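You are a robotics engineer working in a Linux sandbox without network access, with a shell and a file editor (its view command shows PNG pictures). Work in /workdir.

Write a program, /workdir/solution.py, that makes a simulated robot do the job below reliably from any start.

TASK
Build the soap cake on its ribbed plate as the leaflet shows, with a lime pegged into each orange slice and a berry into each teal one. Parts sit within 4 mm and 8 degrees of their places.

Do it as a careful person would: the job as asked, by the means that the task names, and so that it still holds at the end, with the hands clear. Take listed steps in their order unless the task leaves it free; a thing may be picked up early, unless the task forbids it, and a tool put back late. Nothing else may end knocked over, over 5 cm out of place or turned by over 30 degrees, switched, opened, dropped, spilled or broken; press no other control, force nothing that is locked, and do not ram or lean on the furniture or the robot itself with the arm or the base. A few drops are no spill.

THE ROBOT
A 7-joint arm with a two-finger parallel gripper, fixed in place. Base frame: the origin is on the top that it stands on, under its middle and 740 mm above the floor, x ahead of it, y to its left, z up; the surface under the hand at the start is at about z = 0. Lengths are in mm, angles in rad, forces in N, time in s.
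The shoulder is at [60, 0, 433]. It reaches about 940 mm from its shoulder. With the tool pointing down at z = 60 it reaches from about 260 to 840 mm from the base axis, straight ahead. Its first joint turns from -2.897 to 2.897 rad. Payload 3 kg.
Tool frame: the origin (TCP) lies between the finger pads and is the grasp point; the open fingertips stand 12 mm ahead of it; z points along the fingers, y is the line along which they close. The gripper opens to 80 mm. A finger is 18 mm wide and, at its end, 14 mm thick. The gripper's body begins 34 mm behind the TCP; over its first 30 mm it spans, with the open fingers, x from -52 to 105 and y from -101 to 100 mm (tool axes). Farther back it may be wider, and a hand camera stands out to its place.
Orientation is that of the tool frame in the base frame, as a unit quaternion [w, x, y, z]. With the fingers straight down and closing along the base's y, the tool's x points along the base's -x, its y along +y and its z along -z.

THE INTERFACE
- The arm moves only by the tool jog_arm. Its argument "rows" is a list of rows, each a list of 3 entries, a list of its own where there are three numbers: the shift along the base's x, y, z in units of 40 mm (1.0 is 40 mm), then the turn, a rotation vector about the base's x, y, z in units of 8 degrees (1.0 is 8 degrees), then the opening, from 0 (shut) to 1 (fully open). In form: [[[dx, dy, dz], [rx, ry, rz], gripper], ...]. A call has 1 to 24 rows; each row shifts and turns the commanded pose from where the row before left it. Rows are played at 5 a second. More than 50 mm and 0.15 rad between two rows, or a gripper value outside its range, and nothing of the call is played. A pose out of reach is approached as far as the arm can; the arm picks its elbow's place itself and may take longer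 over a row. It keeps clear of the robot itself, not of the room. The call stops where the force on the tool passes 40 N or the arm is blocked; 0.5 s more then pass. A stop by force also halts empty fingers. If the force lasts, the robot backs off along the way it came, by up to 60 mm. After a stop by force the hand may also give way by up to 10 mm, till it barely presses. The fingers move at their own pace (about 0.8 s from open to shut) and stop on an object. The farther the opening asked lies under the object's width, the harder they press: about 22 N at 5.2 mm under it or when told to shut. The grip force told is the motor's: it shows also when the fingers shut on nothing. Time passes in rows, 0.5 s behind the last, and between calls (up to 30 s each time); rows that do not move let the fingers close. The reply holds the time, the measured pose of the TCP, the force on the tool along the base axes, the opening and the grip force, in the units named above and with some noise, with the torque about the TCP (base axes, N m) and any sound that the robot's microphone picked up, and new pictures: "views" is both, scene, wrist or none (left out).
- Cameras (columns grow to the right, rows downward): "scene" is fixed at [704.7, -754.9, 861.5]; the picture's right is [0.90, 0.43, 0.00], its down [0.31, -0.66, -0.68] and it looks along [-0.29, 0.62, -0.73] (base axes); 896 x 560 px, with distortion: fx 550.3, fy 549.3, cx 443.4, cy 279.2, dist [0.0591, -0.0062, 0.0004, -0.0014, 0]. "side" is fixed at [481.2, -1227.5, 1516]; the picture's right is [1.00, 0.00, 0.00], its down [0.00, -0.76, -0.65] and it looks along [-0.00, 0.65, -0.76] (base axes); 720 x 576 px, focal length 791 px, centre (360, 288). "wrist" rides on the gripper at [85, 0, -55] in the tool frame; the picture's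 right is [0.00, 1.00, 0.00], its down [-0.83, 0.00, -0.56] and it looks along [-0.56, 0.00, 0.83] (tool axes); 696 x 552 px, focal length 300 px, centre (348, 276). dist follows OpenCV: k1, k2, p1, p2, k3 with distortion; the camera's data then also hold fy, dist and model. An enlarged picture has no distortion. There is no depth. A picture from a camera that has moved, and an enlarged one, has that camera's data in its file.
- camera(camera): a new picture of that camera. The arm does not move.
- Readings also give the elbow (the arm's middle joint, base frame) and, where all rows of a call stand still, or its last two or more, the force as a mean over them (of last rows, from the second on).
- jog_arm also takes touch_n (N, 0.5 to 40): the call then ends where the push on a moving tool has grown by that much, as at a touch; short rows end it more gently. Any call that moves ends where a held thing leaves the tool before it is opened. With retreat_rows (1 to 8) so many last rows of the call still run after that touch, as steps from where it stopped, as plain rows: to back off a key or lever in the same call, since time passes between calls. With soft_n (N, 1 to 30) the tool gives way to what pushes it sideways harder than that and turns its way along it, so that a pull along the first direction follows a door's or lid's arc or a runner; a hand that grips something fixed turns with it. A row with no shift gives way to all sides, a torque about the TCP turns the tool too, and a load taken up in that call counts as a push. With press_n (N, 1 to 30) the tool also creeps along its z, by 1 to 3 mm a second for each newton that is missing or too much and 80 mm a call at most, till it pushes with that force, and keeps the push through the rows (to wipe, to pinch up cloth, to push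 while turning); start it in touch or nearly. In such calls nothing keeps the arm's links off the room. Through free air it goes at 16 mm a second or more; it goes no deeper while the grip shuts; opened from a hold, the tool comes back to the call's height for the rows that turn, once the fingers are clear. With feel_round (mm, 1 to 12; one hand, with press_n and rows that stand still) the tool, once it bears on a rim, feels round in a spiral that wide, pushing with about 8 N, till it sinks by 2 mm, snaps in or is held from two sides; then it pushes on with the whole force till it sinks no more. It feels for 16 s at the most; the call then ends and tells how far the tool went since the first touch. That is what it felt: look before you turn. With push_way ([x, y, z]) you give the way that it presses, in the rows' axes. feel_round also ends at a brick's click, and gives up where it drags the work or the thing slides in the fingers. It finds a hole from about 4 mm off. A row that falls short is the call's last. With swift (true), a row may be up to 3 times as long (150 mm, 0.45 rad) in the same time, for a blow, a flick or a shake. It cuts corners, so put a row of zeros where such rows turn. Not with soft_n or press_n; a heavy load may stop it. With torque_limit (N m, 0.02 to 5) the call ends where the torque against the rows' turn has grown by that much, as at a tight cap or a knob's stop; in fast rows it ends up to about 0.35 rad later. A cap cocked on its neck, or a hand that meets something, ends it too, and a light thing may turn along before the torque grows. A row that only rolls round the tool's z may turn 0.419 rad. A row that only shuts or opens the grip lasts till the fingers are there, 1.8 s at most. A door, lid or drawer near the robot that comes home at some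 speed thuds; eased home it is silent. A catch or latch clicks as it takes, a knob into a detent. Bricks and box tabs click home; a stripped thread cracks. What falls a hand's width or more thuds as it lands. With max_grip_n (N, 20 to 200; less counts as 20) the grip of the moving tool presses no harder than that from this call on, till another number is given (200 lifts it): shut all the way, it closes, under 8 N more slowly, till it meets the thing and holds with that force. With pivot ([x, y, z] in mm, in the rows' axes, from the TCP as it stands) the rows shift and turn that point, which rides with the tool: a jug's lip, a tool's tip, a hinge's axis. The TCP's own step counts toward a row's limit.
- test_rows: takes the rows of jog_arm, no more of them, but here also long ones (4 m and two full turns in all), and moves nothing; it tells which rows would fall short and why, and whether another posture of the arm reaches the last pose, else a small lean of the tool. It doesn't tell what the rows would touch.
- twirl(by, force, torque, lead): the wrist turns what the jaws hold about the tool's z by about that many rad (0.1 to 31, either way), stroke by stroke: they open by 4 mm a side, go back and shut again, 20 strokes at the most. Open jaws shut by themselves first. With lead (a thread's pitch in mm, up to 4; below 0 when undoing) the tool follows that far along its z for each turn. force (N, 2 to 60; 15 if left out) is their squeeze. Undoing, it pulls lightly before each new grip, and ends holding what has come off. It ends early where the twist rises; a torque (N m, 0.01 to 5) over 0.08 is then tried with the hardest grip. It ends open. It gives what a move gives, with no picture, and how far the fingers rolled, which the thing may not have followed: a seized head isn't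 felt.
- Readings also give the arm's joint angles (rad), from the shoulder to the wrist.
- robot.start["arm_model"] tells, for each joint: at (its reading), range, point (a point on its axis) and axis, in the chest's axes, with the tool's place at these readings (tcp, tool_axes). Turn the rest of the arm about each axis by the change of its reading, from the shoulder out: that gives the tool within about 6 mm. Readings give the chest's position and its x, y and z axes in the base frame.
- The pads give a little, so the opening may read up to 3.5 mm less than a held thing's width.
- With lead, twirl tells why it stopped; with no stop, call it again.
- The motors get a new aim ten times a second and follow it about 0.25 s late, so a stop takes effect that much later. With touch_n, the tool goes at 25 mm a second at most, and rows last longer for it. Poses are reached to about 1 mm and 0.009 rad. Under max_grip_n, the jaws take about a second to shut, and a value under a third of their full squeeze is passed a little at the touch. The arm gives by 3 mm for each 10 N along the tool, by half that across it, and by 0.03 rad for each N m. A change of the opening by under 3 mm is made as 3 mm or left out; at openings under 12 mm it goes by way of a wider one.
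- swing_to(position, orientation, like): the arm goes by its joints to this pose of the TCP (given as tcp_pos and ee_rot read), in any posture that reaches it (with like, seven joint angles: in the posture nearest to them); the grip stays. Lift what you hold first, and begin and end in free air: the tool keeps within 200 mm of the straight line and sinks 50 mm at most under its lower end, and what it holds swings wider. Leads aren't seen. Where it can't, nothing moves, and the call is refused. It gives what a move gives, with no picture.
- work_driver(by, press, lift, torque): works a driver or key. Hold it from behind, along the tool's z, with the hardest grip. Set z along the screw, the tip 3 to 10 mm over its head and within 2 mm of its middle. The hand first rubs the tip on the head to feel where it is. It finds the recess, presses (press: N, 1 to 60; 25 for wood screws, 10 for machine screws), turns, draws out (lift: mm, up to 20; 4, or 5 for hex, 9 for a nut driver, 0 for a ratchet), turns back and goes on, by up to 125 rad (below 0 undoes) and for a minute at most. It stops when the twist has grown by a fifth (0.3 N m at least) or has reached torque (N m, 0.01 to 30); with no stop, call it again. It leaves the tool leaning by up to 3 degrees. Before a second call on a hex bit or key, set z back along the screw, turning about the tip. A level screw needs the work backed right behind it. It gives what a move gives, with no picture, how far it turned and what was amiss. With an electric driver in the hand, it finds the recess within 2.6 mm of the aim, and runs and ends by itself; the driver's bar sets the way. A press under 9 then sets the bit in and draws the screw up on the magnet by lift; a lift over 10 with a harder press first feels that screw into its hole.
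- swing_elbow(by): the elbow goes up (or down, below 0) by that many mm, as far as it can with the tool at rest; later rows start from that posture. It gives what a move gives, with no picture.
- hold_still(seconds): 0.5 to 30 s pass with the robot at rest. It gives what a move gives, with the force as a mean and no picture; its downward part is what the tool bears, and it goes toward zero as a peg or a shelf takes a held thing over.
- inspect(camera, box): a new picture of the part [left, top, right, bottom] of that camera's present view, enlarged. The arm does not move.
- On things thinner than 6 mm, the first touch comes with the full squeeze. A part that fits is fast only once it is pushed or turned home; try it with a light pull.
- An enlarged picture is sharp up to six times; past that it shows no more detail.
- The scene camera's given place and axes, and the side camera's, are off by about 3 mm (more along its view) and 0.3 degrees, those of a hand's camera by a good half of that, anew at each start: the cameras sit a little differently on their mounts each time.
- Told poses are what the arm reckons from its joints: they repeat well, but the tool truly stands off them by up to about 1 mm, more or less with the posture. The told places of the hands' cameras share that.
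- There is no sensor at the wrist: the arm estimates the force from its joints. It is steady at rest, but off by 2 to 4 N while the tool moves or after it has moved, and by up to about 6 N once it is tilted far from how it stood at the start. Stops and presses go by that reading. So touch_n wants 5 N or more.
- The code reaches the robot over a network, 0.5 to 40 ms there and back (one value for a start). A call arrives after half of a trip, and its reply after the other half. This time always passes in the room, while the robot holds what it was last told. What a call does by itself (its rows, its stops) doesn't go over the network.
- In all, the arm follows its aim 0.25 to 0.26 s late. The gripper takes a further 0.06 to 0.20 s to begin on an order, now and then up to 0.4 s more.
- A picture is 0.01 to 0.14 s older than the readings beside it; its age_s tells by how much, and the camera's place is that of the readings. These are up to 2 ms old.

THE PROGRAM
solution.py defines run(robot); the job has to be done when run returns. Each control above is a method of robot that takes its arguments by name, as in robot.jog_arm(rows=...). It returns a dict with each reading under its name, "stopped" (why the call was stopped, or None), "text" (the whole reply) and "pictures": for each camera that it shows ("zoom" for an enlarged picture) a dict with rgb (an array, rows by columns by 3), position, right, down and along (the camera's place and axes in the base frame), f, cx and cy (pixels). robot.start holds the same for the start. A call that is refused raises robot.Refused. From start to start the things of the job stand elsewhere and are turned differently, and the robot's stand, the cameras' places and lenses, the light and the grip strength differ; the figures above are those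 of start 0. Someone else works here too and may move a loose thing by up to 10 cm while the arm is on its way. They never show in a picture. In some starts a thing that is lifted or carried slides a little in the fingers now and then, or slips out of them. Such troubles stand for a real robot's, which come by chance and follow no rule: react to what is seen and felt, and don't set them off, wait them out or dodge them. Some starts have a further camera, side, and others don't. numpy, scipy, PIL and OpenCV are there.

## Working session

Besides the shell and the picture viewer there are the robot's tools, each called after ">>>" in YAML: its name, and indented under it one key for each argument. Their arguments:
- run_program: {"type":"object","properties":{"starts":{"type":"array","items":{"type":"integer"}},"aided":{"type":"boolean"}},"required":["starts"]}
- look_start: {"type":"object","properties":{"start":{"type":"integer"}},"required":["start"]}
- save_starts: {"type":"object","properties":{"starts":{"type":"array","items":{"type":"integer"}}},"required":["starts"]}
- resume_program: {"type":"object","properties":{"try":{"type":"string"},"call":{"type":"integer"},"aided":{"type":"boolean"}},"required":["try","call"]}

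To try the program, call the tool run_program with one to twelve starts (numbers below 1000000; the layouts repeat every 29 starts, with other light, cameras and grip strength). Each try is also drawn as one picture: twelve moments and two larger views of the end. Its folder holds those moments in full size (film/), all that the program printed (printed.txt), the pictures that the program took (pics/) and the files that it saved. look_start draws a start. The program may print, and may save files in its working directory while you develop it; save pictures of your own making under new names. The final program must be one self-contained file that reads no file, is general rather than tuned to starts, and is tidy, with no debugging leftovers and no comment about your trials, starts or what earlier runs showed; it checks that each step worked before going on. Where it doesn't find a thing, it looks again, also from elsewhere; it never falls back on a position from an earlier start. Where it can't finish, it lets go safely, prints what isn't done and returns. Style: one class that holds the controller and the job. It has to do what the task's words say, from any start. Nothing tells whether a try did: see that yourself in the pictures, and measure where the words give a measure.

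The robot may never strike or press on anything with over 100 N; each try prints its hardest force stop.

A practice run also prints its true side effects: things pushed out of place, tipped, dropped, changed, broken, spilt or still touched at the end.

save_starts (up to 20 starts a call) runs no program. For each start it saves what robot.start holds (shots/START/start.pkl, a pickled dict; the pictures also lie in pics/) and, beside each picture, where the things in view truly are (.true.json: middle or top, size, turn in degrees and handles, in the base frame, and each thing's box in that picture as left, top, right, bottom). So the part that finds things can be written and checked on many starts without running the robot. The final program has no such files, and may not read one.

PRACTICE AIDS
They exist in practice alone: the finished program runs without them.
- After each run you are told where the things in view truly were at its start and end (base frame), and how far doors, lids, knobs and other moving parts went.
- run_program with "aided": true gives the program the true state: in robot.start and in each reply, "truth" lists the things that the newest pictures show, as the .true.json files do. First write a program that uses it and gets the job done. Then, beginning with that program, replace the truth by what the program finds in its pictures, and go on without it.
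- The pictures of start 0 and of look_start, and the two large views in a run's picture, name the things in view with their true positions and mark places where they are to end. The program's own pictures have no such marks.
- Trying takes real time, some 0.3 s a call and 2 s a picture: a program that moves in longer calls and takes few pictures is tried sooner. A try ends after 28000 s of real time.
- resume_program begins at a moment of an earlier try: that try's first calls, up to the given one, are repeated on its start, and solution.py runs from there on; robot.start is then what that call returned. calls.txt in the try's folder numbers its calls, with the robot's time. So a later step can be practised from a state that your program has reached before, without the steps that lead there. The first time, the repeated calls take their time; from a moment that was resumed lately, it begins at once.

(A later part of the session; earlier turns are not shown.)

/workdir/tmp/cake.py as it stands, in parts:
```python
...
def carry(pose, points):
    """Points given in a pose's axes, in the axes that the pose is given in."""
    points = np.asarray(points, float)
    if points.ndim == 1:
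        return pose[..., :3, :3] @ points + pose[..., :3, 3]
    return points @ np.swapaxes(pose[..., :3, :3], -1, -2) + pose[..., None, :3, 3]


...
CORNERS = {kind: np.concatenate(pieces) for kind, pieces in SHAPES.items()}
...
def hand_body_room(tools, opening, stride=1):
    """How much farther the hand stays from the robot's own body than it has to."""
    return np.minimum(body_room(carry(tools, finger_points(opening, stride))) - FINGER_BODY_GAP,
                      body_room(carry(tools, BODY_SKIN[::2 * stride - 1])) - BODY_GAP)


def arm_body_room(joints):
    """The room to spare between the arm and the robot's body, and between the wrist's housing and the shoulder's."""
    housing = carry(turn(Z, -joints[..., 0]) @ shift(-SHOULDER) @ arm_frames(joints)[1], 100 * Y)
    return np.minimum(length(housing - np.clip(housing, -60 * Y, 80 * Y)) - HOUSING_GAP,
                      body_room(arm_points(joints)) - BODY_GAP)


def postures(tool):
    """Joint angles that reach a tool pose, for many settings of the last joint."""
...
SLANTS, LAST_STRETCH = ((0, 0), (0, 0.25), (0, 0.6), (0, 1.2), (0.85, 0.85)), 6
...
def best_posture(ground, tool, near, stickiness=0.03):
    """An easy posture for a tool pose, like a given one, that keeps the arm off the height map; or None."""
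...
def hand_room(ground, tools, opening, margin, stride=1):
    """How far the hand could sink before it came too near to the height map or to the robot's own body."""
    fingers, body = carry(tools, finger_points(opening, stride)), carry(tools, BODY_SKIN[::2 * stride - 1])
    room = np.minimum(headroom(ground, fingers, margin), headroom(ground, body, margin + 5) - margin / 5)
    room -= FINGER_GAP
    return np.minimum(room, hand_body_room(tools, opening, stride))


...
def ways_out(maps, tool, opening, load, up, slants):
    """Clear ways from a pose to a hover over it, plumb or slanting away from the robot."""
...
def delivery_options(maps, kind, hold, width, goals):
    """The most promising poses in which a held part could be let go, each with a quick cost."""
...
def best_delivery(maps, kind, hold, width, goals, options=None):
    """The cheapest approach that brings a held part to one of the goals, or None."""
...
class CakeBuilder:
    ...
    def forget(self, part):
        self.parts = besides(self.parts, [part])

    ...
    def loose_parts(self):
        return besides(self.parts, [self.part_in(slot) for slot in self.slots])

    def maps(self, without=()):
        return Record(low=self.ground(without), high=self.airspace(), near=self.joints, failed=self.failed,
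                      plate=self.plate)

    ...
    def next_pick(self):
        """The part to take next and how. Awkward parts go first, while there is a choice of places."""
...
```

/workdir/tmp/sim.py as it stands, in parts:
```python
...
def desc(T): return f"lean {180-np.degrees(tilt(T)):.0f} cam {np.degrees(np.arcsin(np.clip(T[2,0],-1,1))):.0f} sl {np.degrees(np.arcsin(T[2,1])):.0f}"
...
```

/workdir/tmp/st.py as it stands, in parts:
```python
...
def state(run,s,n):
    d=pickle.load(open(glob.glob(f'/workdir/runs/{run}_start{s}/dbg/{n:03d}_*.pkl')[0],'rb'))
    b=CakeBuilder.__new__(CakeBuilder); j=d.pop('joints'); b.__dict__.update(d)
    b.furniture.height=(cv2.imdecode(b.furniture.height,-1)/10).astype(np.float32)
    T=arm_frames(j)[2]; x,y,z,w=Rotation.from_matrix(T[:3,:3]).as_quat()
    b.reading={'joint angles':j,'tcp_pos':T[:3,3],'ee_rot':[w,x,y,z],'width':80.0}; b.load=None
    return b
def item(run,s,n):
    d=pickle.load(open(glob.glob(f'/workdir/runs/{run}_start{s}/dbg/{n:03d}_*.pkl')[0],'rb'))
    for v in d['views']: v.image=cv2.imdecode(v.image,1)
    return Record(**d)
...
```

```bash
cd /workdir; python tmp/lg.py 045 222 -a 330 640 | cut -c1-200 | head -50; echo; python tmp/lg.py 045 227 -a 520 900 | cut -c1-200 | grep -v REFUSED | head -50
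```

```text
 353 rec orange [538.6 246.7 29.5] t0 h134 sup 0.76 n3 #40
 353 ### Setback: the orange part slipped out of the fingers.
 353 INSPECT
 371 hole measure_holes #41 [-0.8 0.4 0.1]
 371 hole measure_holes #42 [-0.1 -0.4 -0.1]
 371 PICK orange [538.6 246.7 29.5] t0 h134 cost 0.1 w53/79 [539. 247. 38.] lean 0 cam -0 sl 0 -> [426. 47. 25.] t0 l0 1s #43 call 308
 378 fit reach_for orange #44 d [-0. 0.3 0.1] r [-0. -0. -0.] sup 1.00
 385 descend to 0.0 short -0.2 err [-0.5 0.1] 0.2deg F [-0.5 -0.8 -0.3]
 386 closed 53.0 24.9
 390 fit check_load orange #45 d [-0.2 0.2 -0. ] r [ 0.1 -0.5 0.4] sup 0.96
 395 fit check_load orange #46 d [ 0.1 0. -0. ] r [-0. 0.1 0.1] sup 0.82
 401 descend [427. 46. 53.] lean 1 cam 1 sl -0 to -0.7 short 3.2 err [0.4 0.3] 0.1deg F [-0.5 -1.5 -0.3] STOP
 402 fit check_load orange #47 d [ 0.1 0. -0.1] r [ 0. 0.1 -0.1] sup 0.85
 405 descend [427. 45. 53.] lean 0 cam 0 sl -0 to -0.7 short 3.1 err [-0. 0.6] 0.5deg F [-2.4 -0.3 -0.2] STOP
 407 fit check_load orange #48 d [-0.1 -0. -0. ] r [ 0.1 -0. -0.1] sup 0.87
 410 descend [426. 47. 53.] lean 0 cam 0 sl 0 to -0.7 short 0.5 err [ 0.2 -0.8] 0.3deg F [ 0. -1.4 0.2] STOP
 414 hole confirm #49 [-0.4 -0.6 -0. ]
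 414 PICK core [756.8 233.8 38.5] t0 h-5 cost 0.0 w54/80 [757. 234. 42.] lean 0 cam -0 sl -0 -> [661. 116. 9.] t0 l0 4s #50 call 344
 424 fit reach_for core #51 d [0.6 0.1 0.3] r [-0.1 -0. -0.9] sup 1.01
 431 descend to 0.0 short -0.4 err [-0.2 0.2] 0.2deg F [ 0.5 -0.4 0. ]
 432 closed 54.2 25.3
 436 fit check_load core #52 d [ 0.3 0. -0.4] r [ 0.1 -0. 0.1] sup 0.66
 439 fit check_load core #53 d [-0.1 -0. 0.2] r [-0.1 0.3 0.1] sup 0.71
 446 descend [661. 116. 41.] lean 0 cam -0 sl 0 to -0.7 short 1.2 err [-0.1 0.4] 0.2deg F [-2.8 -0.2 4. ]
 461 rec core [660.4 116.1 38.5] t0 h0 sup 1.01 n3 #54
 461 PICK orange [846.3 177.1 36.4] t90 h143 cost 2.4 w40/66 [844. 179. 38.] lean 31 cam 31 sl -0 -> [ 338. -293. 35.] t90 l31 4s #55 call 380
 470 fit reach_for orange #56 d [-0.2 0.3 0.2] r [0.1 0.1 0. ] sup 0.97
 477 descend to 0.0 short 0.4 err [0.3 0.1] 0.3deg F [ 1.8 -0.5 -0.2]
 478 closed 40.0 24.7
 482 fit check_load orange #57 d [-0.5 -0.1 0. ] r [ 0.1 0.2 -0. ] sup 0.99
 494 fit check_load orange #58 d [-0.1 0. 0.1] r [-0.1 0.1 -0.1] sup 0.99
 501 descend [ 328. -311. 37.] lean 30 cam 30 sl 0 to -0.7 short 0.5 err [ 0.5 -0. ] 0.2deg F [-3.2 0.1 5.1]
 517 rec orange [ 326.4 -309. 36.5] t90 h-36 sup 0.97 n3 #59
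 517 PICK teal [667.4 245.5 29.6] t0 h135 cost 0.0 w53/79 [667. 246. 38.] lean 0 cam -0 sl -0 -> [541. 256. 9.] t0 l0 3s #60 call 420
 530 fit reach_for teal #61 d [0.1 0.1 0.3] r [-0.1 0. -0.1] sup 1.00
 537 descend to 0.0 short -0.4 err [0.4 0.5] 0.4deg F [ 0.3 -1.5 -0.6]
 539 closed 53.0 24.9
 542 fit check_load teal #62 d [-0.4 -0.1 0.2] r [ 0.2 -0.6 0.3] sup 0.97
 546 fit check_load teal #63 d [-0.1 -0. 0.1] r [ 0. -0.1 0. ] sup 0.96
 552 descend [541. 256. 37.] lean 1 cam 1 sl 1 to -0.7 short 0.6 err [ 0.1 -0.1] 0.7deg F [-1.6 -1.9 3.4]
 568 rec teal [540.8 255.4 29.5] t0 h135 sup 0.84 n3 #64
 568 PICK orange [ 326.4 -309. 36.5] t90 h-36 cost 0.3 w40/66 [ 327. -309. 36.] lean 1 cam 1 sl -0 -> [739. 236. 35.] t90 l1 3s #65 call 456
 580 fit reach_for orange #66 d [-0.1 -0.3 0.1] r [-0.1 -0.1 -0. ] sup 0.99
 587 descend to 0.0 short 0.2 err [-0.1 0.4] 0.5deg F [ 0.5 -0.6 0. ]
 589 closed 40.0 24.2
 593 fit check_load orange #67 d [-0.2 0.1 0.5] r [ 0.1 -0.1 -0.1] sup 0.73
 599 fit check_load orange #68 d [-0. 0. -0.] r [ 0.1 -0. -0. ] sup 0.72
 606 descend [616. 201. 35.] lean 1 cam 1 sl -0 to 0.0 short 1.3 err [-0.2 -0.3] 0.2deg F [-1.8 -0.7 -1.1]
 621 rec orange [615.5 200.5 36.4] t90 h9 sup 0.97 n3 #69
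 621 PICK orange [615.5 200.5 36.4] t90 h9 cost 0.3 w40/66 [616. 201. 36.] lean 1 cam 1 sl -0 -> [733. 276. 35.] t90 l1 4s #70 call 493

 520 descend to 0.0 short 0.5 err [-0.1 0.1] 0.3deg F [0.7 0.1 0.8]
 522 closed 55.1 20.9
 526 fit check_load orange #56 d [ 0.3 -0.4 -0. ] r [-0. -0. 0.2] sup 0.95
 533 fit check_load orange #57 d [-0. 0. 0.1] r [-0.2 0. -0.2] sup 0.77
 539 descend [202. 196. 55.] lean 0 cam 0 sl -0 to -0.7 short -0.1 err [ 0.5 -0.1] 0.3deg F [ 0.6 -1.1 2. ] STOP
 543 hole confirm #58 [-0.4 -0.4 -0. ]
 543 INSPECT
 577 hole measure_holes #59 [ 0. 0.1 -1. ]
 577 hole measure_holes #60 [ 1.3 0.5 -1.1]
 577 hole measure_holes #61 [ 0.6 0. -1.1]
 577 hole measure_holes #62 [ 0.1 0. -1. ]
 577 PICK teal [315.7 632.4 24.4] t16 h-7 cost 0.8 w53/79 [315. 634. 32.] lean 13 cam 11 sl -6 -> [308. 230. 25.] t0 l4 2s #63 call 518
 584 fit reach_for teal #64 d [ 0.2 -0.1 0.1] r [0.1 0.1 0.4] sup 0.94
 592 descend to 0.0 short 0.5 err [0.1 0. ] 0.5deg F [-1.2 -1.1 0.5]
 594 closed 53.0 20.9
 598 fit check_load teal #65 d [ 0.3 -0.1 -0.1] r [-0.3 -0.4 -0.3] sup 0.98
 604 fit check_load teal #66 d [-0.1 -0. 0.1] r [ 0.1 -0.4 0. ] sup 0.80
 610 descend [307. 230. 53.] lean 3 cam -3 sl -1 to -0.7 short -0.0 err [ 0.2 -0.2] 0.5deg F [ 1.7 0. -2.2] STOP
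 613 hole confirm #67 [-0.1 -0.4 -0. ]
 613 PICK teal [171.7 593.4 29.6] t0 h-35 cost 1.1 w53/79 [172. 593. 47.] lean 0 cam -0 sl 0 -> [308. 151. 25.] t0 l0 2s #68 call 546
 621 fit reach_for teal #69 d [-0.1 -0.3 0. ] r [0.2 0. 0. ] sup 0.99
 628 descend to 0.0 short -0.3 err [ 0. -0.6] 0.5deg F [-0.2 0.5 1.5]
 630 closed 52.7 21.1
 634 fit check_load teal #70 d [ 0.3 -0.5 0.4] r [-0.2 0. -0.2] sup 0.85
 639 fit check_load teal #71 d [-0.1 -0. 0.2] r [-0.1 -0.5 -0. ] sup 0.79
 649 descend [307. 151. 62.] lean 0 cam 0 sl -0 to -0.7 short 0.1 err [0. 0.3] 0.2deg F [-0.7 0.1 2.2] STOP
 652 hole confirm #72 [-0.4 0.4 -0. ]
 652 PICK teal [431.9 403.1 29. ] t0 h-72 cost 1.3 w53/79 [432. 403. 37.] lean 4 cam 4 sl -0 -> [228. 230. 25.] t0 l4 1s #73 call 573
 660 fit reach_for teal #74 d [0.4 0.2 0.3] r [ 0.1 0. -0.1] sup 1.00
 667 descend to 0.0 short 0.8 err [-0.2 0.5] 0.4deg F [ 1.5 -2.2 0.3]
 670 closed 53.0 21.3
 673 fit check_load teal #75 d [ 0.4 -0.3 0. ] r [ 0.1 -0.4 0.1] sup 0.96
 678 fit check_load teal #76 d [-0.1 0. -0.1] r [-0. 0.4 0.3] sup 0.92
 688 descend [229. 231. 54.] lean 4 cam 4 sl 0 to -0.7 short -0.2 err [0. 0.4] 0.3deg F [-1.2 0.7 0.5] STOP
 692 hole confirm #77 [-0.3 -0.1 -0. ]
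 692 PICK teal [174. 437.8 29.3] t0 h1 cost 3.8 w53/79 [174. 440. 46.] lean 19 cam 19 sl 0 -> [228. 151. 25.] t0 l19 3s #78 call 600
 707 fit reach_for teal #79 d [ 0.1 -0.2 -0. ] r [ 0.1 0. -0. ] sup 0.93
 714 descend to 0.0 short 0.1 err [-0.1 -0.7] 0.4deg F [-0.2 -0.1 1.2]
 716 closed 52.7 20.9
 720 fit check_load teal #80 d [ 0.2 -0.3 0.1] r [ 0. -0.3 -0. ] sup 0.82
 723 fit check_load teal #81 d [0. 0. 0.] r [-0.1 -0.1 -0.1] sup 0.80
 729 descend [203. 548. 45.] lean 19 cam 19 sl -0 to -0.7 short 0.4 err [0.8 0.3] 0.3deg F [-0.2 1.9 1.3] STOP
 744 rec teal [203.2 546.8 29.4] t0 h-0 sup 0.98 n3 #82
 744 PICK teal [203.2 546.8 29.4] t0 h-0 cost 3.9 w53/79 [203. 549. 46.] lean 19 cam 19 sl 0 -> [228. 151. 25.] t0 l19 4s #83 call 644
 755 fit reach_for teal #84 d [-0. -0.1 -0.1] r [-0.1 0.1 0.1] sup 1.00
 762 descend to 0.0 short 0.0 err [-0.4 -0.4] 0.4deg F [-1.9 -0.3 -0.1]
 764 closed 52.7 20.7
 765 stopped jog_arm stopped in row 6: the held thing left the tool; the commanded pose is now the measured one [-2.3, -0.6, 0.0]
 772 SEARCH [204. 548. 111.] {'teal': 1}
 805 rec teal [198.8 535.7 29.3] t0 h21 sup 0.89 n3 #85
```

```bash
cd /workdir; python tmp/lg.py 045 219 -a 600 900 | cut -c1-220 | grep -v REFUSED | head -50; cat tmp/st.py
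```

```text
 604 descend [469. 87. 81.] lean 37 cam 37 sl -0 to 0.1 short 0.6 err [ 0.6 -0.2] 0.3deg F [-0.5 0.6 -0.9]
 608 hole confirm #83 [ 0.4 -0.5 0. ]
 608 INSPECT
 623 hole measure_holes #84 [-0.1 0.1 -0.5]
 623 hole measure_holes #85 [-0.2 0.5 -0.4]
 623 hole measure_holes #86 [-0.1 0.1 -0.4]
 623 hole measure_holes #87 [-0.1 0. -0.5]
 623 hole measure_holes #88 [-0.1 0. -0.5]
 623 hole measure_holes #89 [-0. -0. -0.5]
 623 hole measure_holes #90 [-0.1 0. -0.5]
 623 hole measure_holes #91 [-0.1 0. -0.5]
 623 hole measure_holes #92 [-0.5 0.2 -0.2]
 623 PICK lime [594.8 5.6 25.5] t0 h-13 cost 0.0 w13/39 [595. 6. 42.] lean 0 cam 0 sl -0 -> [505. 128. 52.] t0 l0 1s #93 call 501
 630 fit reach_for lime #94 d [ 0.1 -0.7 -0. ] r [ 0.1 0. -0. ] sup 1.05
 636 descend to 0.0 short 0.3 err [ 0.1 -0.2] 0.3deg F [-1. -0.4 -0.9]
 638 closed 10.9 22.9
 642 fit check_load lime #95 d [-0.1 0.3 0. ] r [-0.2 -1. 0.1] sup 0.61
 645 fit check_load lime #96 d [-0.1 0. -0. ] r [ 0.1 -0.6 -0.1] sup 0.59
 645 hole measure_holes #97 [-0.1 -0.3 -0. ]
 651 descend [506. 127. 86.] lean 2 cam 2 sl -0 to -0.7 short 0.8 err [1.8 0.1] 0.5deg F [-2.6 0. 3.8]
 655 fit confirm lime #98 d [1.7 0.1 0.3] r [ 0.7 -0.1 0.3] sup 1.04
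 655 PICK lime [393.4 205. 15.9] t0 h-3 cost 0.0 w13/39 [393. 205. 33.] lean 0 cam -0 sl 0 -> [423. 45. 53.] t0 l0 1s #99 call 527
 659 fit reach_for lime #100 d [ 0.9 -0.1 0. ] r [0. 0. 0.] sup 1.05
 666 descend to 0.0 short -0.0 err [ 0. -0.] 0.2deg F [-0.4 -1.2 -0.4]
 668 closed 10.9 23.1
 672 fit check_load lime #101 d [-0.2 -0.1 -0.2] r [ 0.7 -2.1 0. ] sup 0.60
 674 fit check_load lime #102 d [ 0.1 0. -0.1] r [ 0.1 -0.7 -0.1] sup 0.59
 674 hole measure_holes #103 [-0.2 -0.3 -0. ]
 680 descend [423. 45. 86.] lean 3 cam 3 sl 1 to -0.7 short 0.0 err [0.6 0.1] 0.3deg F [-1.5 -0.5 1.7]
 684 fit confirm lime #104 d [1.1 0.1 0.1] r [ 0.5 -0.1 -0.9] sup 1.04
 684 PICK lime [326.1 -87.8 28.8] t0 h45 cost 0.3 w13/39 [326. -88. 46.] lean 3 cam 3 sl -0 -> [506. 45. 52.] t0 l3 1s #105 call 553
 688 fit reach_for lime #106 d [0.2 0.1 0. ] r [-0. -0. -0.1] sup 1.05
 695 descend to 0.0 short 0.4 err [0.1 0.3] 0.4deg F [-1.4 -0.2 -0.4]
 698 closed 11.2 20.7
 701 fit check_load lime #107 d [-0.3 0.1 -0. ] r [ 0.1 -0.8 0.2] sup 0.55
 704 fit check_load lime #108 d [-0.2 -0. -0. ] r [ 0.1 -0.9 0.1] sup 0.56
 704 hole measure_holes #109 [0.2 0. 0. ]
 710 descend [506. 45. 86.] lean 5 cam 5 sl 0 to -0.7 short -0.3 err [-0.1 0.8] 0.4deg F [-2.4 -0.6 2.9]
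 714 fit confirm lime #110 d [ 0. 0. -0.1] r [-0.8 -0.7 0.2] sup 1.04
 714 PICK lime [193. -39.7 25.4] t0 h-19 cost 18.4 w28/38 [201. -34. 41.] lean 53 cam 53 sl 0 -> [422. 127. 53.] t0 l52 3s #111 call 579
 721 fit reach_for lime #112 d [ 1. 0.1 -0. ] r [ 0. 0. -0.2] sup 0.95
 728 descend to 0.0 short -0.0 err [ 0.8 -0.4] 0.4deg F [-1.1 0.5 -2.4]
 730 closed 0.0 20.8
 734 SEARCH [194. -40. 9.] {'lime': 1}
 761 rec lime [175.6 -57.1 16.4] t94 h29 sup 1.06 n3 #113
 761 ### Setback: the fingers missed the lime part.
 776 rec lime [175.7 -57.3 16.4] t95 h24 sup 1.06 n3 #115
 776 ### Setback: no grasp for any lime part.
 794 rec lime [175.5 -57.1 16.3] t95 h26 sup 1.05 n3 #117
 794 ### Setback: no grasp for any lime part.
"""load a saved state into an offline CakeBuilder"""
import sys,pickle,glob,numpy as np,cv2
sys.path.insert(0,'/workdir/tmp')
import cake
from cake import *
np.set_printoptions(precision=2,suppress=True,linewidth=200)
def state(run,s,n):
    d=pickle.load(open(glob.glob(f'/workdir/runs/{run}_start{s}/dbg/{n:03d}_*.pkl')[0],'rb'))
    b=CakeBuilder.__new__(CakeBuilder); j=d.pop('joints'); b.__dict__.update(d)
    b.furniture.height=(cv2.imdecode(b.furniture.height,-1)/10).astype(np.float32)
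    T=arm_frames(j)[2]; x,y,z,w=Rotation.from_matrix(T[:3,:3]).as_quat()
    b.reading={'joint angles':j,'tcp_pos':T[:3,3],'ee_rot':[w,x,y,z],'width':80.0}; b.load=None
    return b
def item(run,s,n):
    d=pickle.load(open(glob.glob(f'/workdir/runs/{run}_start{s}/dbg/{n:03d}_*.pkl')[0],'rb'))
    for v in d['views']: v.image=cv2.imdecode(v.image,1)
    return Record(**d)
def draw(v,kind,poses,cols=((255,0,255),(0,255,0),(0,200,255)),w=520):
    im=v.image.copy()
    for p in outline(v,kind)[0].astype(int): im[p[1],p[0]]=(255,255,255)
    for T,c in zip(poses,cols):
        for piece in SHAPES[kind]:
            px=project(v,carry(T,piece))[0]; cv2.polylines(im,[(cv2.convexHull(px.astype(np.float32))*16).astype(np.int32)],True,c,1,cv2.LINE_AA,4)
    return cv2.resize(im,(w,int(w*im.shape[0]/im.shape[1])),interpolation=cv2.INTER_AREA)
def sheet(ims,cols,name='/workdir/tmp/m0.png'):
    h=max(i.shape[0] for i in ims); w=max(i.shape[1] for i in ims); rows=(len(ims)+cols-1)//cols; S=np.zeros((rows*h,cols*w,3),np.uint8)
    for k,i in enumerate(ims): S[k//cols*h:k//cols*h+i.shape[0],k%cols*w:k%cols*w+i.shape[1]]=i
    cv2.imwrite(name,S[...,::-1])
def show(items,cols=3,w=460):
    ims=[]
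    for run,s,n in items:
        d=item(run,s,n)
        for v in d.views:
            if hasattr(d,'kind'): im=draw(v,d.kind,[d.before,d.after],w=w)
            else:
                im=v.image.copy(); cv2.polylines(im,[project(v,d.place+ring(3.7,0,24))[0].astype(np.int32)],True,(255,0,255)); im=cv2.resize(im,(w,int(w*im.shape[0]/im.shape[1])))
            cv2.putText(im,f'{s}#{n}',(5,18),0,0.6,(255,255,0),2); ims.append(im)
    sheet(ims,cols)
if __name__=='__main__':
    run=sys.argv[1]; show([(run,*map(int,a.split('#'))) for a in sys.argv[2:]])
```

```bash
cd /workdir; python tmp/lg.py 045 222 -a 100 352 | cut -c1-200 | grep -v "^ *[0-9]* rec \(lime\|berry\|teal\|cream\)" | head -50; grep -E "PICK|###|descend \[" runs/045_start222/log.txt | tail -22 | cut -c1-190| tr -s ' '; echo; grep -E "PICK|###|descend \[" runs/045_start227/log.txt | tail -24 | cut -c1-190 | tr -s ' '
```

```text
 123 rec orange [768.8 347.1 29.8] t0 h-57 sup 0.89 n3 #1
 123 rec orange [876.7 187.9 29.8] t0 h169 sup 0.78 n5 #2
 123 rec orange [603.7 181.7 29.6] t0 h135 sup 0.95 n3 #3
 123 rec orange [538.5 246.6 29.1] t0 h135 sup 0.92 n3 #4
 123 rec core [756.8 233.8 38.5] t0 h-5 sup 0.99 n3 #9
 123 survey 18 plate [466. 86.2] corr [-0.6 3.2 -2.1] gains [1.1 1.1 1.1]
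 123 PICK lime [472.1 -77.4 16.6] t94 h145 cost 3.4 w32/40 [473. -78. 24.] lean 1 cam 1 sl 0 -> [587. 324. 18.] t94 l1 6s #19 call 131
 141 fit reach_for lime #20 d [0.1 0.5 0. ] r [-0. 0. -0.] sup 1.08
 148 descend to 0.0 short 0.5 err [0.3 0.6] 0.5deg F [-0.6 -1.1 -1.2]
 149 closed 30.8 24.9
 153 fit check_load lime #21 d [ 0.1 0.1 -0.1] r [1.1 0.2 0.3] sup 0.87
 157 fit check_load lime #22 d [ 2.2 0.5 -0.5] r [ 1.7 0.8 -1. ] sup 0.81
 163 descend [604. 315. 23.] lean 3 cam -0 sl 3 to -0.7 short 1.9 err [-0.1 -0.2] 0.6deg F [-0.8 -1.2 6.6]
 184 PICK orange [876.7 187.9 29.8] t0 h169 cost 2.7 w54/80 [864. 193. 39.] lean 34 cam 34 sl -0 -> [506. 47. 25.] t0 l34 1s #24 call 169
 189 fit reach_for orange #25 d [-0.8 -0.6 -0.1] r [-0.6 0.4 0.2] sup 0.95
 196 descend to 0.0 short 0.4 err [-0. 0.2] 0.3deg F [ 0.2 -0.4 -0.1]
 198 closed 54.9 24.8
 202 fit check_load orange #26 d [-1.3 0.2 0.4] r [-0.3 -2.4 -0.4] sup 0.82
 203 stopped swing_to the held thing left the tool; the commanded pose is now the measured one [-0.8, -2.2, -2.0]
 209 SEARCH [864. 194. 200.] {'orange': 1}
 240 rec orange [846.3 177.1 36.4] t90 h143 sup 0.81 n3 #27
 240 ### Setback: the orange part slipped out of the fingers.
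 240 PICK orange [768.8 347.1 29.8] t0 h-57 cost 0.5 w53/79 [768. 346. 38.] lean 19 cam 19 sl -0 -> [426. 126. 25.] t0 l19 0s #28 call 209
 245 fit reach_for orange #29 d [-0.3 -0.5 0.2] r [ 0. 0. -0.2] sup 0.86
 252 descend to 0.0 short 0.9 err [ 0.1 -0.5] 0.4deg F [ 0.3 -1.6 1.1]
 254 closed 53.0 25.0
 257 fit check_load orange #30 d [-0.2 0. 0.1] r [ 0.1 -0.1 0.1] sup 0.92
 265 fit check_load orange #31 d [-0.1 0. 0. ] r [-0.1 -0.1 0. ] sup 0.81
 272 descend [427. 126. 53.] lean 19 cam 19 sl 0 to -0.7 short 0.2 err [-0.7 -0. ] 0.2deg F [ 0.4 -0.8 1.8] STOP
 275 hole confirm #32 [-0.5 -0.2 -0. ]
 275 PICK orange [603.7 181.7 29.6] t0 h135 cost 0.2 w53/67 [604. 182. 38.] lean 0 cam -0 sl -0 -> [506. 126. 25.] t0 l0 1s #33 call 236
 279 fit reach_for orange #34 d [0. 0.4 0.3] r [-0.1 -0.1 -0.1] sup 1.02
 287 descend to 0.0 short -1.0 err [-1. -0.1] 0.2deg F [-0.1 -1.3 -1.9]
 288 closed 53.0 24.7
 292 fit check_load orange #35 d [-0.6 0.1 0.3] r [ 0.1 -0.4 0.2] sup 0.98
 296 fit check_load orange #36 d [ 0.1 0. -0. ] r [-0.2 -0.6 0. ] sup 0.77
 302 descend [506. 126. 53.] lean 1 cam 1 sl -0 to -0.7 short 1.0 err [ 0.2 -0.5] 0.5deg F [-0.8 -1.8 2.2] STOP
 306 hole confirm #37 [ 0.2 -0.4 0. ]
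 306 PICK orange [538.5 246.6 29.1] t0 h135 cost 0.1 w53/79 [538. 247. 37.] lean 0 cam 0 sl -0 -> [426. 47. 25.] t0 l0 1s #38 call 261
 311 fit reach_for orange #39 d [0.5 0.7 0.6] r [-0.1 -0.1 -0. ] sup 1.00
 318 descend to 0.0 short 0.2 err [1.1 0.7] 0.3deg F [-1.4 -1.1 -0.5]
 320 closed 53.0 24.9
 320 stopped jog_arm stopped in row 4: the held thing left the tool; the commanded pose is now the measured one [0.4, -1.1, -1.0]
 326 SEARCH [539. 247. 80.] {'orange': 1}
 654 descend [736. 256. 36.] lean 1 cam 1 sl 0 to -0.7 short 1.2 err [0.6 0.8] 0.2deg F [-2.2 -0.6 2.4] 
 669 PICK orange [736.1 256.6 36.8] t90 h10 cost 0.3 w40/66 [736. 257. 36.] lean 1 cam 1 sl 0 -> [ 338. -293. 35.] t90 l1 3s #75 call 528
 707 descend [ 326. -309. 35.] lean 1 cam 1 sl 0 to -0.7 short 0.8 err [ 0.8 -0.8] 0.1deg F [-2.4 -2. 1.6] 
 722 PICK orange [ 326.7 -309.3 36.3] t90 h-36 cost 0.3 w40/66 [ 327. -309. 36.] lean 1 cam 1 sl 0 -> [739. 236. 35.] t90 l1 6s #80 call 565
 756 descend [616. 201. 35.] lean 1 cam 1 sl 0 to 0.7 short 1.1 err [ 0.1 -0.4] 0.6deg F [-1.9 1.2 2. ] 
 771 PICK orange [615.3 200.8 36.4] t90 h9 cost 0.3 w40/66 [616. 201. 36.] lean 1 cam 1 sl -0 -> [733. 276. 35.] t90 l1 3s #85 call 601
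 803 descend [736. 256. 35.] lean 1 cam 1 sl 0 to -0.7 short 1.3 err [0. 0.5] 0.3deg F [ 0. -1.1 1.9] 
 818 PICK orange [735.6 256.3 36.7] t90 h10 cost 0.3 w40/66 [736. 256. 36.] lean 1 cam 1 sl 0 -> [ 338. -293. 35.] t90 l1 4s #90 call 636
 850 descend [617. 201. 35.] lean 1 cam 1 sl 0 to 0.6 short 1.1 err [-0.5 -0.1] 0.1deg F [ 0.2 0. -1.1] 
 865 PICK orange [614.9 200.6 36.4] t90 h9 cost 0.5 w40/54 [615. 201. 36.] lean 1 cam 1 sl -0 -> [733. 276. 35.] t90 l1 4s #95 call 671
 897 descend [736. 256. 35.] lean 1 cam 1 sl 0 to -0.7 short 1.2 err [ 0.5 -0.5] 0.1deg F [-1.2 -1.1 2.3] 
 912 PICK orange [735.8 255.6 36.7] t90 h10 cost 0.3 w40/66 [736. 256. 36.] lean 1 cam 1 sl 0 -> [ 338. -293. 35.] t90 l1 6s #100 call 706
 944 descend [616. 201. 36.] lean 1 cam 1 sl -0 to 0.5 short 0.8 err [-0. -0.] 0.3deg F [-2.1 -1. 2.5] 
 959 PICK orange [615.7 200.9 36.3] t90 h10 cost 0.5 w40/54 [616. 201. 36.] lean 1 cam 1 sl 0 -> [733. 276. 35.] t90 l1 3s #105 call 741
 991 descend [736. 256. 35.] lean 1 cam 1 sl 0 to -0.7 short 1.2 err [0.3 0.1] 0.3deg F [-0.5 -3.3 3.5] 
 1007 PICK orange [735.8 255.6 36.6] t90 h10 cost 0.3 w40/66 [736. 256. 36.] lean 1 cam 1 sl 0 -> [ 338. -293. 35.] t90 l1 3s #110 call 776
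 1044 descend [ 326. -309. 35.] lean 1 cam 1 sl -0 to -0.7 short 0.8 err [-0.3 -0.2] 0.4deg F [-1.7 -0.8 2. ] 
 1060 PICK orange [ 325.5 -308.7 36.3] t90 h-37 cost 0.3 w40/66 [ 326. -309. 36.] lean 1 cam 1 sl -0 -> [739. 236. 35.] t90 l1 3s #115 call 813
 1097 descend [736. 256. 35.] lean 1 cam 1 sl -0 to -0.7 short 1.4 err [0.1 0.3] 0.5deg F [-1.2 -2.7 3.4] 
 1113 PICK orange [735.9 256.1 36.9] t90 h10 cost 0.3 w40/66 [736. 256. 36.] lean 1 cam 1 sl 0 -> [ 338. -293. 35.] t90 l1 3s #120 call 850
 1144 descend [616. 201. 35.] lean 1 cam 1 sl 0 to 0.7 short 1.5 err [-0.7 -0.9] 0.3deg F [-1.2 -0.6 1. ] 
 1166 ### Not done: orange, teal, teal, teal, teal, core, lime, lime, lime, lime, berry, berry, berry, berry, cream

 928 descend [203. 548. 45.] lean 19 cam 19 sl -0 to -0.7 short 0.5 err [0.4 0.5] 0.2deg F [-1. -0.7 1.3] 
 949 PICK teal [202.8 546.9 29.2] t0 h-0 cost 3.9 w53/79 [203. 549. 46.] lean 19 cam 19 sl 0 -> [228. 151. 25.] t0 l19 3s #101 call 788
 981 descend [203. 549. 46.] lean 19 cam 19 sl 0 to -0.7 short 0.6 err [-0.1 0.7] 0.2deg F [ 0.1 -1.7 2.7] 
 1002 PICK teal [202.3 547.1 29.1] t0 h-0 cost 3.9 w53/79 [202. 549. 46.] lean 19 cam 19 sl 0 -> [228. 151. 25.] t0 l19 4s #106 call 825
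 1034 descend [203. 548. 45.] lean 19 cam 19 sl -0 to -0.7 short 0.5 err [-0.5 0.5] 0.3deg F [-0.4 -0.2 1.8] 
 1048 PICK teal [202.2 546.7 29.2] t0 h0 cost 3.9 w53/79 [202. 549. 46.] lean 19 cam 19 sl 0 -> [228. 151. 25.] t0 l19 3s #111 call 860
 1080 descend [203. 549. 45.] lean 19 cam 19 sl 0 to -0.7 short 0.9 err [0.3 0.3] 0.2deg F [-0.9 -3.8 6.4] 
 1101 PICK teal [203. 546.9 29.2] t0 h0 cost 3.9 w53/79 [203. 549. 46.] lean 19 cam 19 sl 0 -> [228. 151. 25.] t0 l19 3s #116 call 897
 1132 descend [203. 549. 45.] lean 19 cam 19 sl -1 to -0.7 short 0.5 err [0.3 0.4] 0.4deg F [0.1 0.2 4.1] 
 1147 PICK teal [202.7 547. 29.3] t0 h-0 cost 3.9 w53/79 [203. 549. 46.] lean 19 cam 19 sl 0 -> [228. 151. 25.] t0 l19 2s #121 call 932
 1179 descend [203. 548. 46.] lean 19 cam 19 sl -0 to -0.7 short 0.5 err [-0.4 0.1] 0.4deg F [0.2 0.5 5.2] 
 1194 PICK teal [202.2 546.8 29.1] t0 h0 cost 3.9 w53/79 [202. 549. 46.] lean 19 cam 19 sl 0 -> [228. 151. 25.] t0 l19 3s #126 call 967
 1226 descend [203. 548. 46.] lean 19 cam 19 sl -1 to -0.7 short 0.7 err [0.1 0.7] 0.5deg F [ 0.7 -0.2 5.8] 
 1247 PICK teal [202.7 546.9 29.3] t0 h-0 cost 3.9 w53/79 [203. 549. 46.] lean 19 cam 19 sl 0 -> [228. 151. 25.] t0 l19 2s #131 call 1004
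 1278 descend [203. 548. 45.] lean 19 cam 19 sl -0 to -0.7 short 0.8 err [-0.5 0.6] 0.2deg F [-0.4 -0.3 2.8] 
 1294 PICK teal [201.8 547. 29.3] t0 h-0 cost 3.9 w53/79 [202. 549. 46.] lean 19 cam 19 sl 0 -> [228. 151. 25.] t0 l19 2s #136 call 1039
 1326 descend [203. 549. 46.] lean 19 cam 19 sl -0 to -0.7 short 0.6 err [0. 0.5] 0.2deg F [-1.3 -0.8 4.9] 
 1346 PICK teal [202.5 546.9 29.1] t0 h-0 cost 3.9 w53/79 [203. 549. 46.] lean 19 cam 19 sl 0 -> [228. 151. 25.] t0 l19 2s #141 call 1076
 1378 descend [203. 548. 45.] lean 19 cam 19 sl 0 to -0.7 short 0.4 err [0. 0.4] 0.2deg F [ 0.2 -0.5 0.7] 
 1393 PICK teal [202.2 546.7 29.3] t0 h-0 cost 3.9 w53/79 [202. 549. 46.] lean 19 cam 19 sl 0 -> [228. 151. 25.] t0 l19 2s #146 call 1111
 1425 descend [203. 549. 45.] lean 19 cam 19 sl -0 to -0.7 short 0.8 err [0.1 0.1] 0.2deg F [ 0.2 -1.9 1.4] 
 1440 PICK teal [202.6 546.7 29.3] t0 h-0 cost 3.9 w53/79 [203. 549. 46.] lean 19 cam 19 sl 0 -> [228. 151. 25.] t0 l19 2s #151 call 1146
 1471 descend [203. 549. 46.] lean 19 cam 19 sl -0 to -0.7 short 0.7 err [-0.7 0.9] 0.2deg F [ 2.2 -0.7 3.3] 
 1488 ### Not done: teal, core, lime, lime, lime, lime, berry, berry, berry, berry, cream
```

```bash
cd /workdir; for d in runs/0*_start*; do s=${d##*start}; if [ $((s%29)) -eq 16 ] && [ -f $d/log.txt ]; then echo $d; grep -A4 -E "PICK lime \[ *19[0-9]\.[0-9]* +-[34][0-9]" $d/log.txt | grep -E "PICK|closed" | tr -s ' ' | cut -c1-190; fi; done; echo; echo SKEW; grep -A4 -E "PICK lime .* t0 .* w(22|28)/" runs/0*/log.txt | grep -E "PICK|closed" | tr -s ' ' | sed 's/runs.//; s/.log.txt//' | cut -c1-170
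```

```text
runs/017_start16
 622 PICK lime [194.7 -40.1 25.4] t0 h160 cost 4.5 w46/60 [200. -42. 32.] lean 43 cam 43 sl 0 -> [425. 127. 52.] t5 l38 1s #97 call 511
 635 closed 29.9 0.1
runs/023_start16
 893 PICK lime [194. -39.9 24.6] t0 h-19 cost 5.0 w46/60 [193. -39. 32.] lean 23 cam -23 sl -0 -> [423. 127. 52.] t5 l17 6s #110 call 684
 899 PICK lime [194. -39.9 24.6] t0 h-19 cost 8.8 w46/54 [195. -40. 31.] lean 23 cam -23 sl -0 -> [423. 127. 52.] t5 l17 5s #111 call 685
 905 PICK lime [194. -39.9 24.6] t0 h-19 cost 11.7 w46/54 [197. -41. 30.] lean 23 cam -23 sl -0 -> [423. 127. 52.] t5 l17 5s #112 call 686
 911 PICK lime [194. -39.9 24.6] t0 h-19 cost 13.3 w45/59 [192. -37. 30.] lean 23 cam -20 sl 11 way [ 5. 15.] -> [631. 236. 9.] t0 l23 12s #113 call 687
 922 PICK SWIVEL lime [194. -39.9 24.6] t0 h-19 open 72 [207. -39. 41.] lean 10 cam -10 sl -0 az -86 cost 6.3 24s #114 call 688
runs/024_start16
 102 PICK lime [194.4 -40.4 25. ] t0 h161 cost 4.5 w46/54 [191. -40. 28.] lean 23 cam -23 sl -0 -> [ 496. -134. 9.] t0 l23 2s #19 call 124
 133 closed 45.8 23.2
runs/024_start45
 92 PICK lime [194.4 -40.2 24.8] t0 h160 cost 4.5 w46/54 [191. -39. 28.] lean 23 cam -23 sl -0 -> [ 496. -134. 9.] t0 l23 3s #19 call 121
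 119 closed 46.0 23.9
runs/025_start103
 629 PICK lime [193.2 -39.4 25.5] t0 h161 cost 4.9 w46/72 [192. -39. 33.] lean 23 cam -23 sl -0 -> [423. 128. 53.] t5 l17 14s #110 call 506
 662 closed 45.8 24.8
runs/029_start161
 628 PICK lime [193.7 -39.8 25.5] t0 h161 cost 4.9 w46/60 [194. -40. 33.] lean 23 cam -23 sl -0 -> [423. 127. 53.] t5 l17 9s #105 call 520
 651 closed 45.9 20.6
runs/031_start190
 640 PICK lime [193.6 -39.1 25.4] t0 h161 cost 4.9 w46/60 [192. -39. 33.] lean 23 cam -23 sl -0 -> [423. 128. 53.] t5 l17 15s #111 call 532
 665 closed 45.9 23.7
runs/045_start219
 714 PICK lime [193. -39.7 25.4] t0 h-19 cost 18.4 w28/38 [201. -34. 41.] lean 53 cam 53 sl 0 -> [422. 127. 53.] t0 l52 3s #111 call 579
 730 closed 0.0 20.8

SKEW
017_start8: 518 PICK lime [ 192.1 -125.7 24.7] t0 h-46 cost 1.8 ROUGH w22/48 [ 194. -125. 40.] lean 35 cam 35 sl -0 -> [571. 287. 9.] t0 l35 10s #85 call 427
017_start8- 540 closed 11.0 20.1
017_start8: 616 PICK lime [186.9 11. 15.3] t0 h140 cost 3.1 ROUGH w22/48 [189. 12. 30.] lean 53 cam 53 sl -0 -> [571. 287. 9.] t0 l53 6s #94 call 493
017_start8- 634 closed 11.5 20.4
040_start24: 250 PICK lime [168.1 -21.2 25.6] t0 h33 cost 19.9 w28/36 [175. -24. 43.] lean 55 cam 55 sl 0 way [ 94. -38.] -> [ 348. -185. 9.] t0 l55 2s #28 call 221
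040_start24- 271 closed 11.0 21.0
040_start82: 238 PICK lime [168. -17.5 26.6] t0 h34 cost 18.6 w28/54 [175. -20. 44.] lean 55 cam 55 sl -0 way [ 71. -27.] -> [ 348. -185. 9.] t0 l55 3s #25 call 222
040_start82- 258 closed 10.1 22.7
041_start198: 279 PICK lime [170.1 -29.2 25.9] t0 h38 cost 15.6 w22/36 [179. -33. 41.] lean 53 cam 53 sl -0 way [ 46. -21.] -> [ 348. -185. 9.] t0 l52 2s #31 call 218
041_start198- 298 closed 11.1 22.0
041_start53: 257 PICK lime [168.2 -28.2 25.7] t0 h32 cost 19.2 w28/42 [177. -32. 41.] lean 53 cam 53 sl -0 way [ 93. -39.] -> [438. 116. 9.] t0 l53 2s #28 call 230
041_start53- 279 closed 0.0 25.7
045_start219: 714 PICK lime [193. -39.7 25.4] t0 h-19 cost 18.4 w28/38 [201. -34. 41.] lean 53 cam 53 sl 0 -> [422. 127. 53.] t0 l52 3s #111 call 579
045_start219- 730 closed 0.0 20.8
045_start221: 949 PICK lime [ 156.8 -124.8 25. ] t0 h130 cost 19.0 w28/34 [ 161. -124. 42.] lean 40 cam 40 sl -0 way [87. 7.] -> [425. 127. 52.] t0 l40 2s #138 call 747
045_start221- 967 closed 11.0 21.8
```

```bash
cd /workdir/tmp; cat > q50.py <<'EOF'
from st import *
from sim import desc
b=state('045',227,83); part,p=b.next_pick()
print(p.cost,desc(p.tool),p.delivery.cost,p.delivery.opening,p.delivery.raised,desc(p.delivery.tool),p.delivery.hover,p.goals.drop)
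b.forget(part); maps=b.maps()
d=item('045',227,80); hold=np.linalg.inv(d.views[0].tool)@d.after
print(hold,p.hold)
g=Record(**{**vars(p.goals),'drop':p.goals.drop+1.5})
for h in (p.hold,hold):
    o=delivery_options(maps,'teal',h,p.width,g); print(len(o))
    t=g.poses[0]@np.linalg.inv(h)
    print('room',hand_room(maps.low,t,np.array([53,59]),1),hand_body_room(t,59),len(postures(t)))
    j=best_posture(maps.low,t,maps.near); print(j, None if j is None else arm_body_room(j))
    ps=postures(t); print(arm_body_room(ps).max(),(arm_body_room(ps)>0).sum())
    print(list(ways_out(maps,t,59,carry(h,CORNERS['teal']),Z,SLANTS[:1])))
    print(best_delivery(maps,'teal',h,p.width,g))
b=state('045',222,70)
print([p.pose for p in b.loose_parts() if p.kind=='orange'])
EOF
python q50.py
```

```text
3.8775378768946824 lean 19 cam 19 sl 0 3.37026981304329 58.69999999989459 0 lean 19 cam 19 sl 0 [-0.63  0.81  1.22  2.84  1.72 -0.44 -0.43] 0
[[ -0.01  -0.95   0.32 -10.34]
 [ -1.     0.01  -0.    -0.34]
 [  0.    -0.32  -0.95  35.14]
 [  0.     0.     0.     1.  ]] [[ 0.   -0.95  0.32 -9.96]
 [-1.   -0.    0.   -0.  ]
 [-0.   -0.32 -0.95 35.35]
 [ 0.    0.    0.    1.  ]]
1
room [0.54 0.54] 0.5356810802929619 178
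[-0.5   0.99  0.95  2.85  1.17 -0.52 -0.05] 3.6550612155258104
35.6 92
[array([[ 0. ,  0. ,  0. ],
       [ 0. ,  0. ,  6. ],
       [ 0. ,  0. , 63.8]])]
namespace(tool=array([[ -0.67,   0.71,  -0.23, 229.71],
       [  0.67,   0.71,   0.23, 149.86],
       [  0.32,   0.  ,  -0.95,  61.68],
       [  0.  ,   0.  ,   0.  ,   1.  ]]), opening=np.float64(58.69999999989459), raised=0, way=array([[ 0. ,  0. ,  0. ],
       [ 0. ,  0. ,  6. ],
       [ 0. ,  0. , 63.8]]), hover=array([-0.63,  0.81,  1.22,  2.84,  1.72, -0.44, -0.43]), cost=np.float64(3.37026981304329), goal=array([[ -0.71,   0.71,   0.  , 228.34],
       [ -0.71,  -0.71,   0.  , 151.22],
       [  0.  ,   0.  ,   1.  ,  25.  ],
       [  0.  ,   0.  ,   0.  ,   1.  ]]))
1
room [0.38 0.38] 0.3784651432713382 177
[ 0.73  0.48  0.04  2.77  1.9   0.32 -0.35] 35.6
35.6 91
[array([[ 0. ,  0. ,  0. ],
       [ 0. ,  0. ,  6. ],
       [ 0. ,  0. , 63.8]])]
namespace(tool=array([[ -0.66,   0.71,  -0.23, 229.7 ],
       [  0.67,   0.7 ,   0.23, 150.48],
       [  0.32,  -0.  ,  -0.95,  61.6 ],
       [  0.  ,   0.  ,   0.  ,   1.  ]]), opening=np.float64(58.69999999989459), raised=0, way=array([[ 0. ,  0. ,  0. ],
       [ 0. ,  0. ,  6. ],
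       [ 0. ,  0. , 63.8]]), hover=array([-0.51,  0.67,  1.13,  2.79,  1.98, -0.3 , -0.64]), cost=np.float64(8.721184848176522), goal=array([[ -0.71,   0.71,   0.  , 228.34],
       [ -0.71,  -0.71,   0.  , 151.22],
       [  0.  ,   0.  ,   1.  ,  25.  ],
       [  0.  ,   0.  ,   0.  ,   1.  ]]))
[array([[  0.05,   0.99,   0.16, 612.36],
       [  0.01,   0.16,  -0.99, 220.28],
       [ -1.  ,   0.05,   0.  ,  36.35],
       [  0.  ,   0.  ,   0.  ,   1.  ]])]
```

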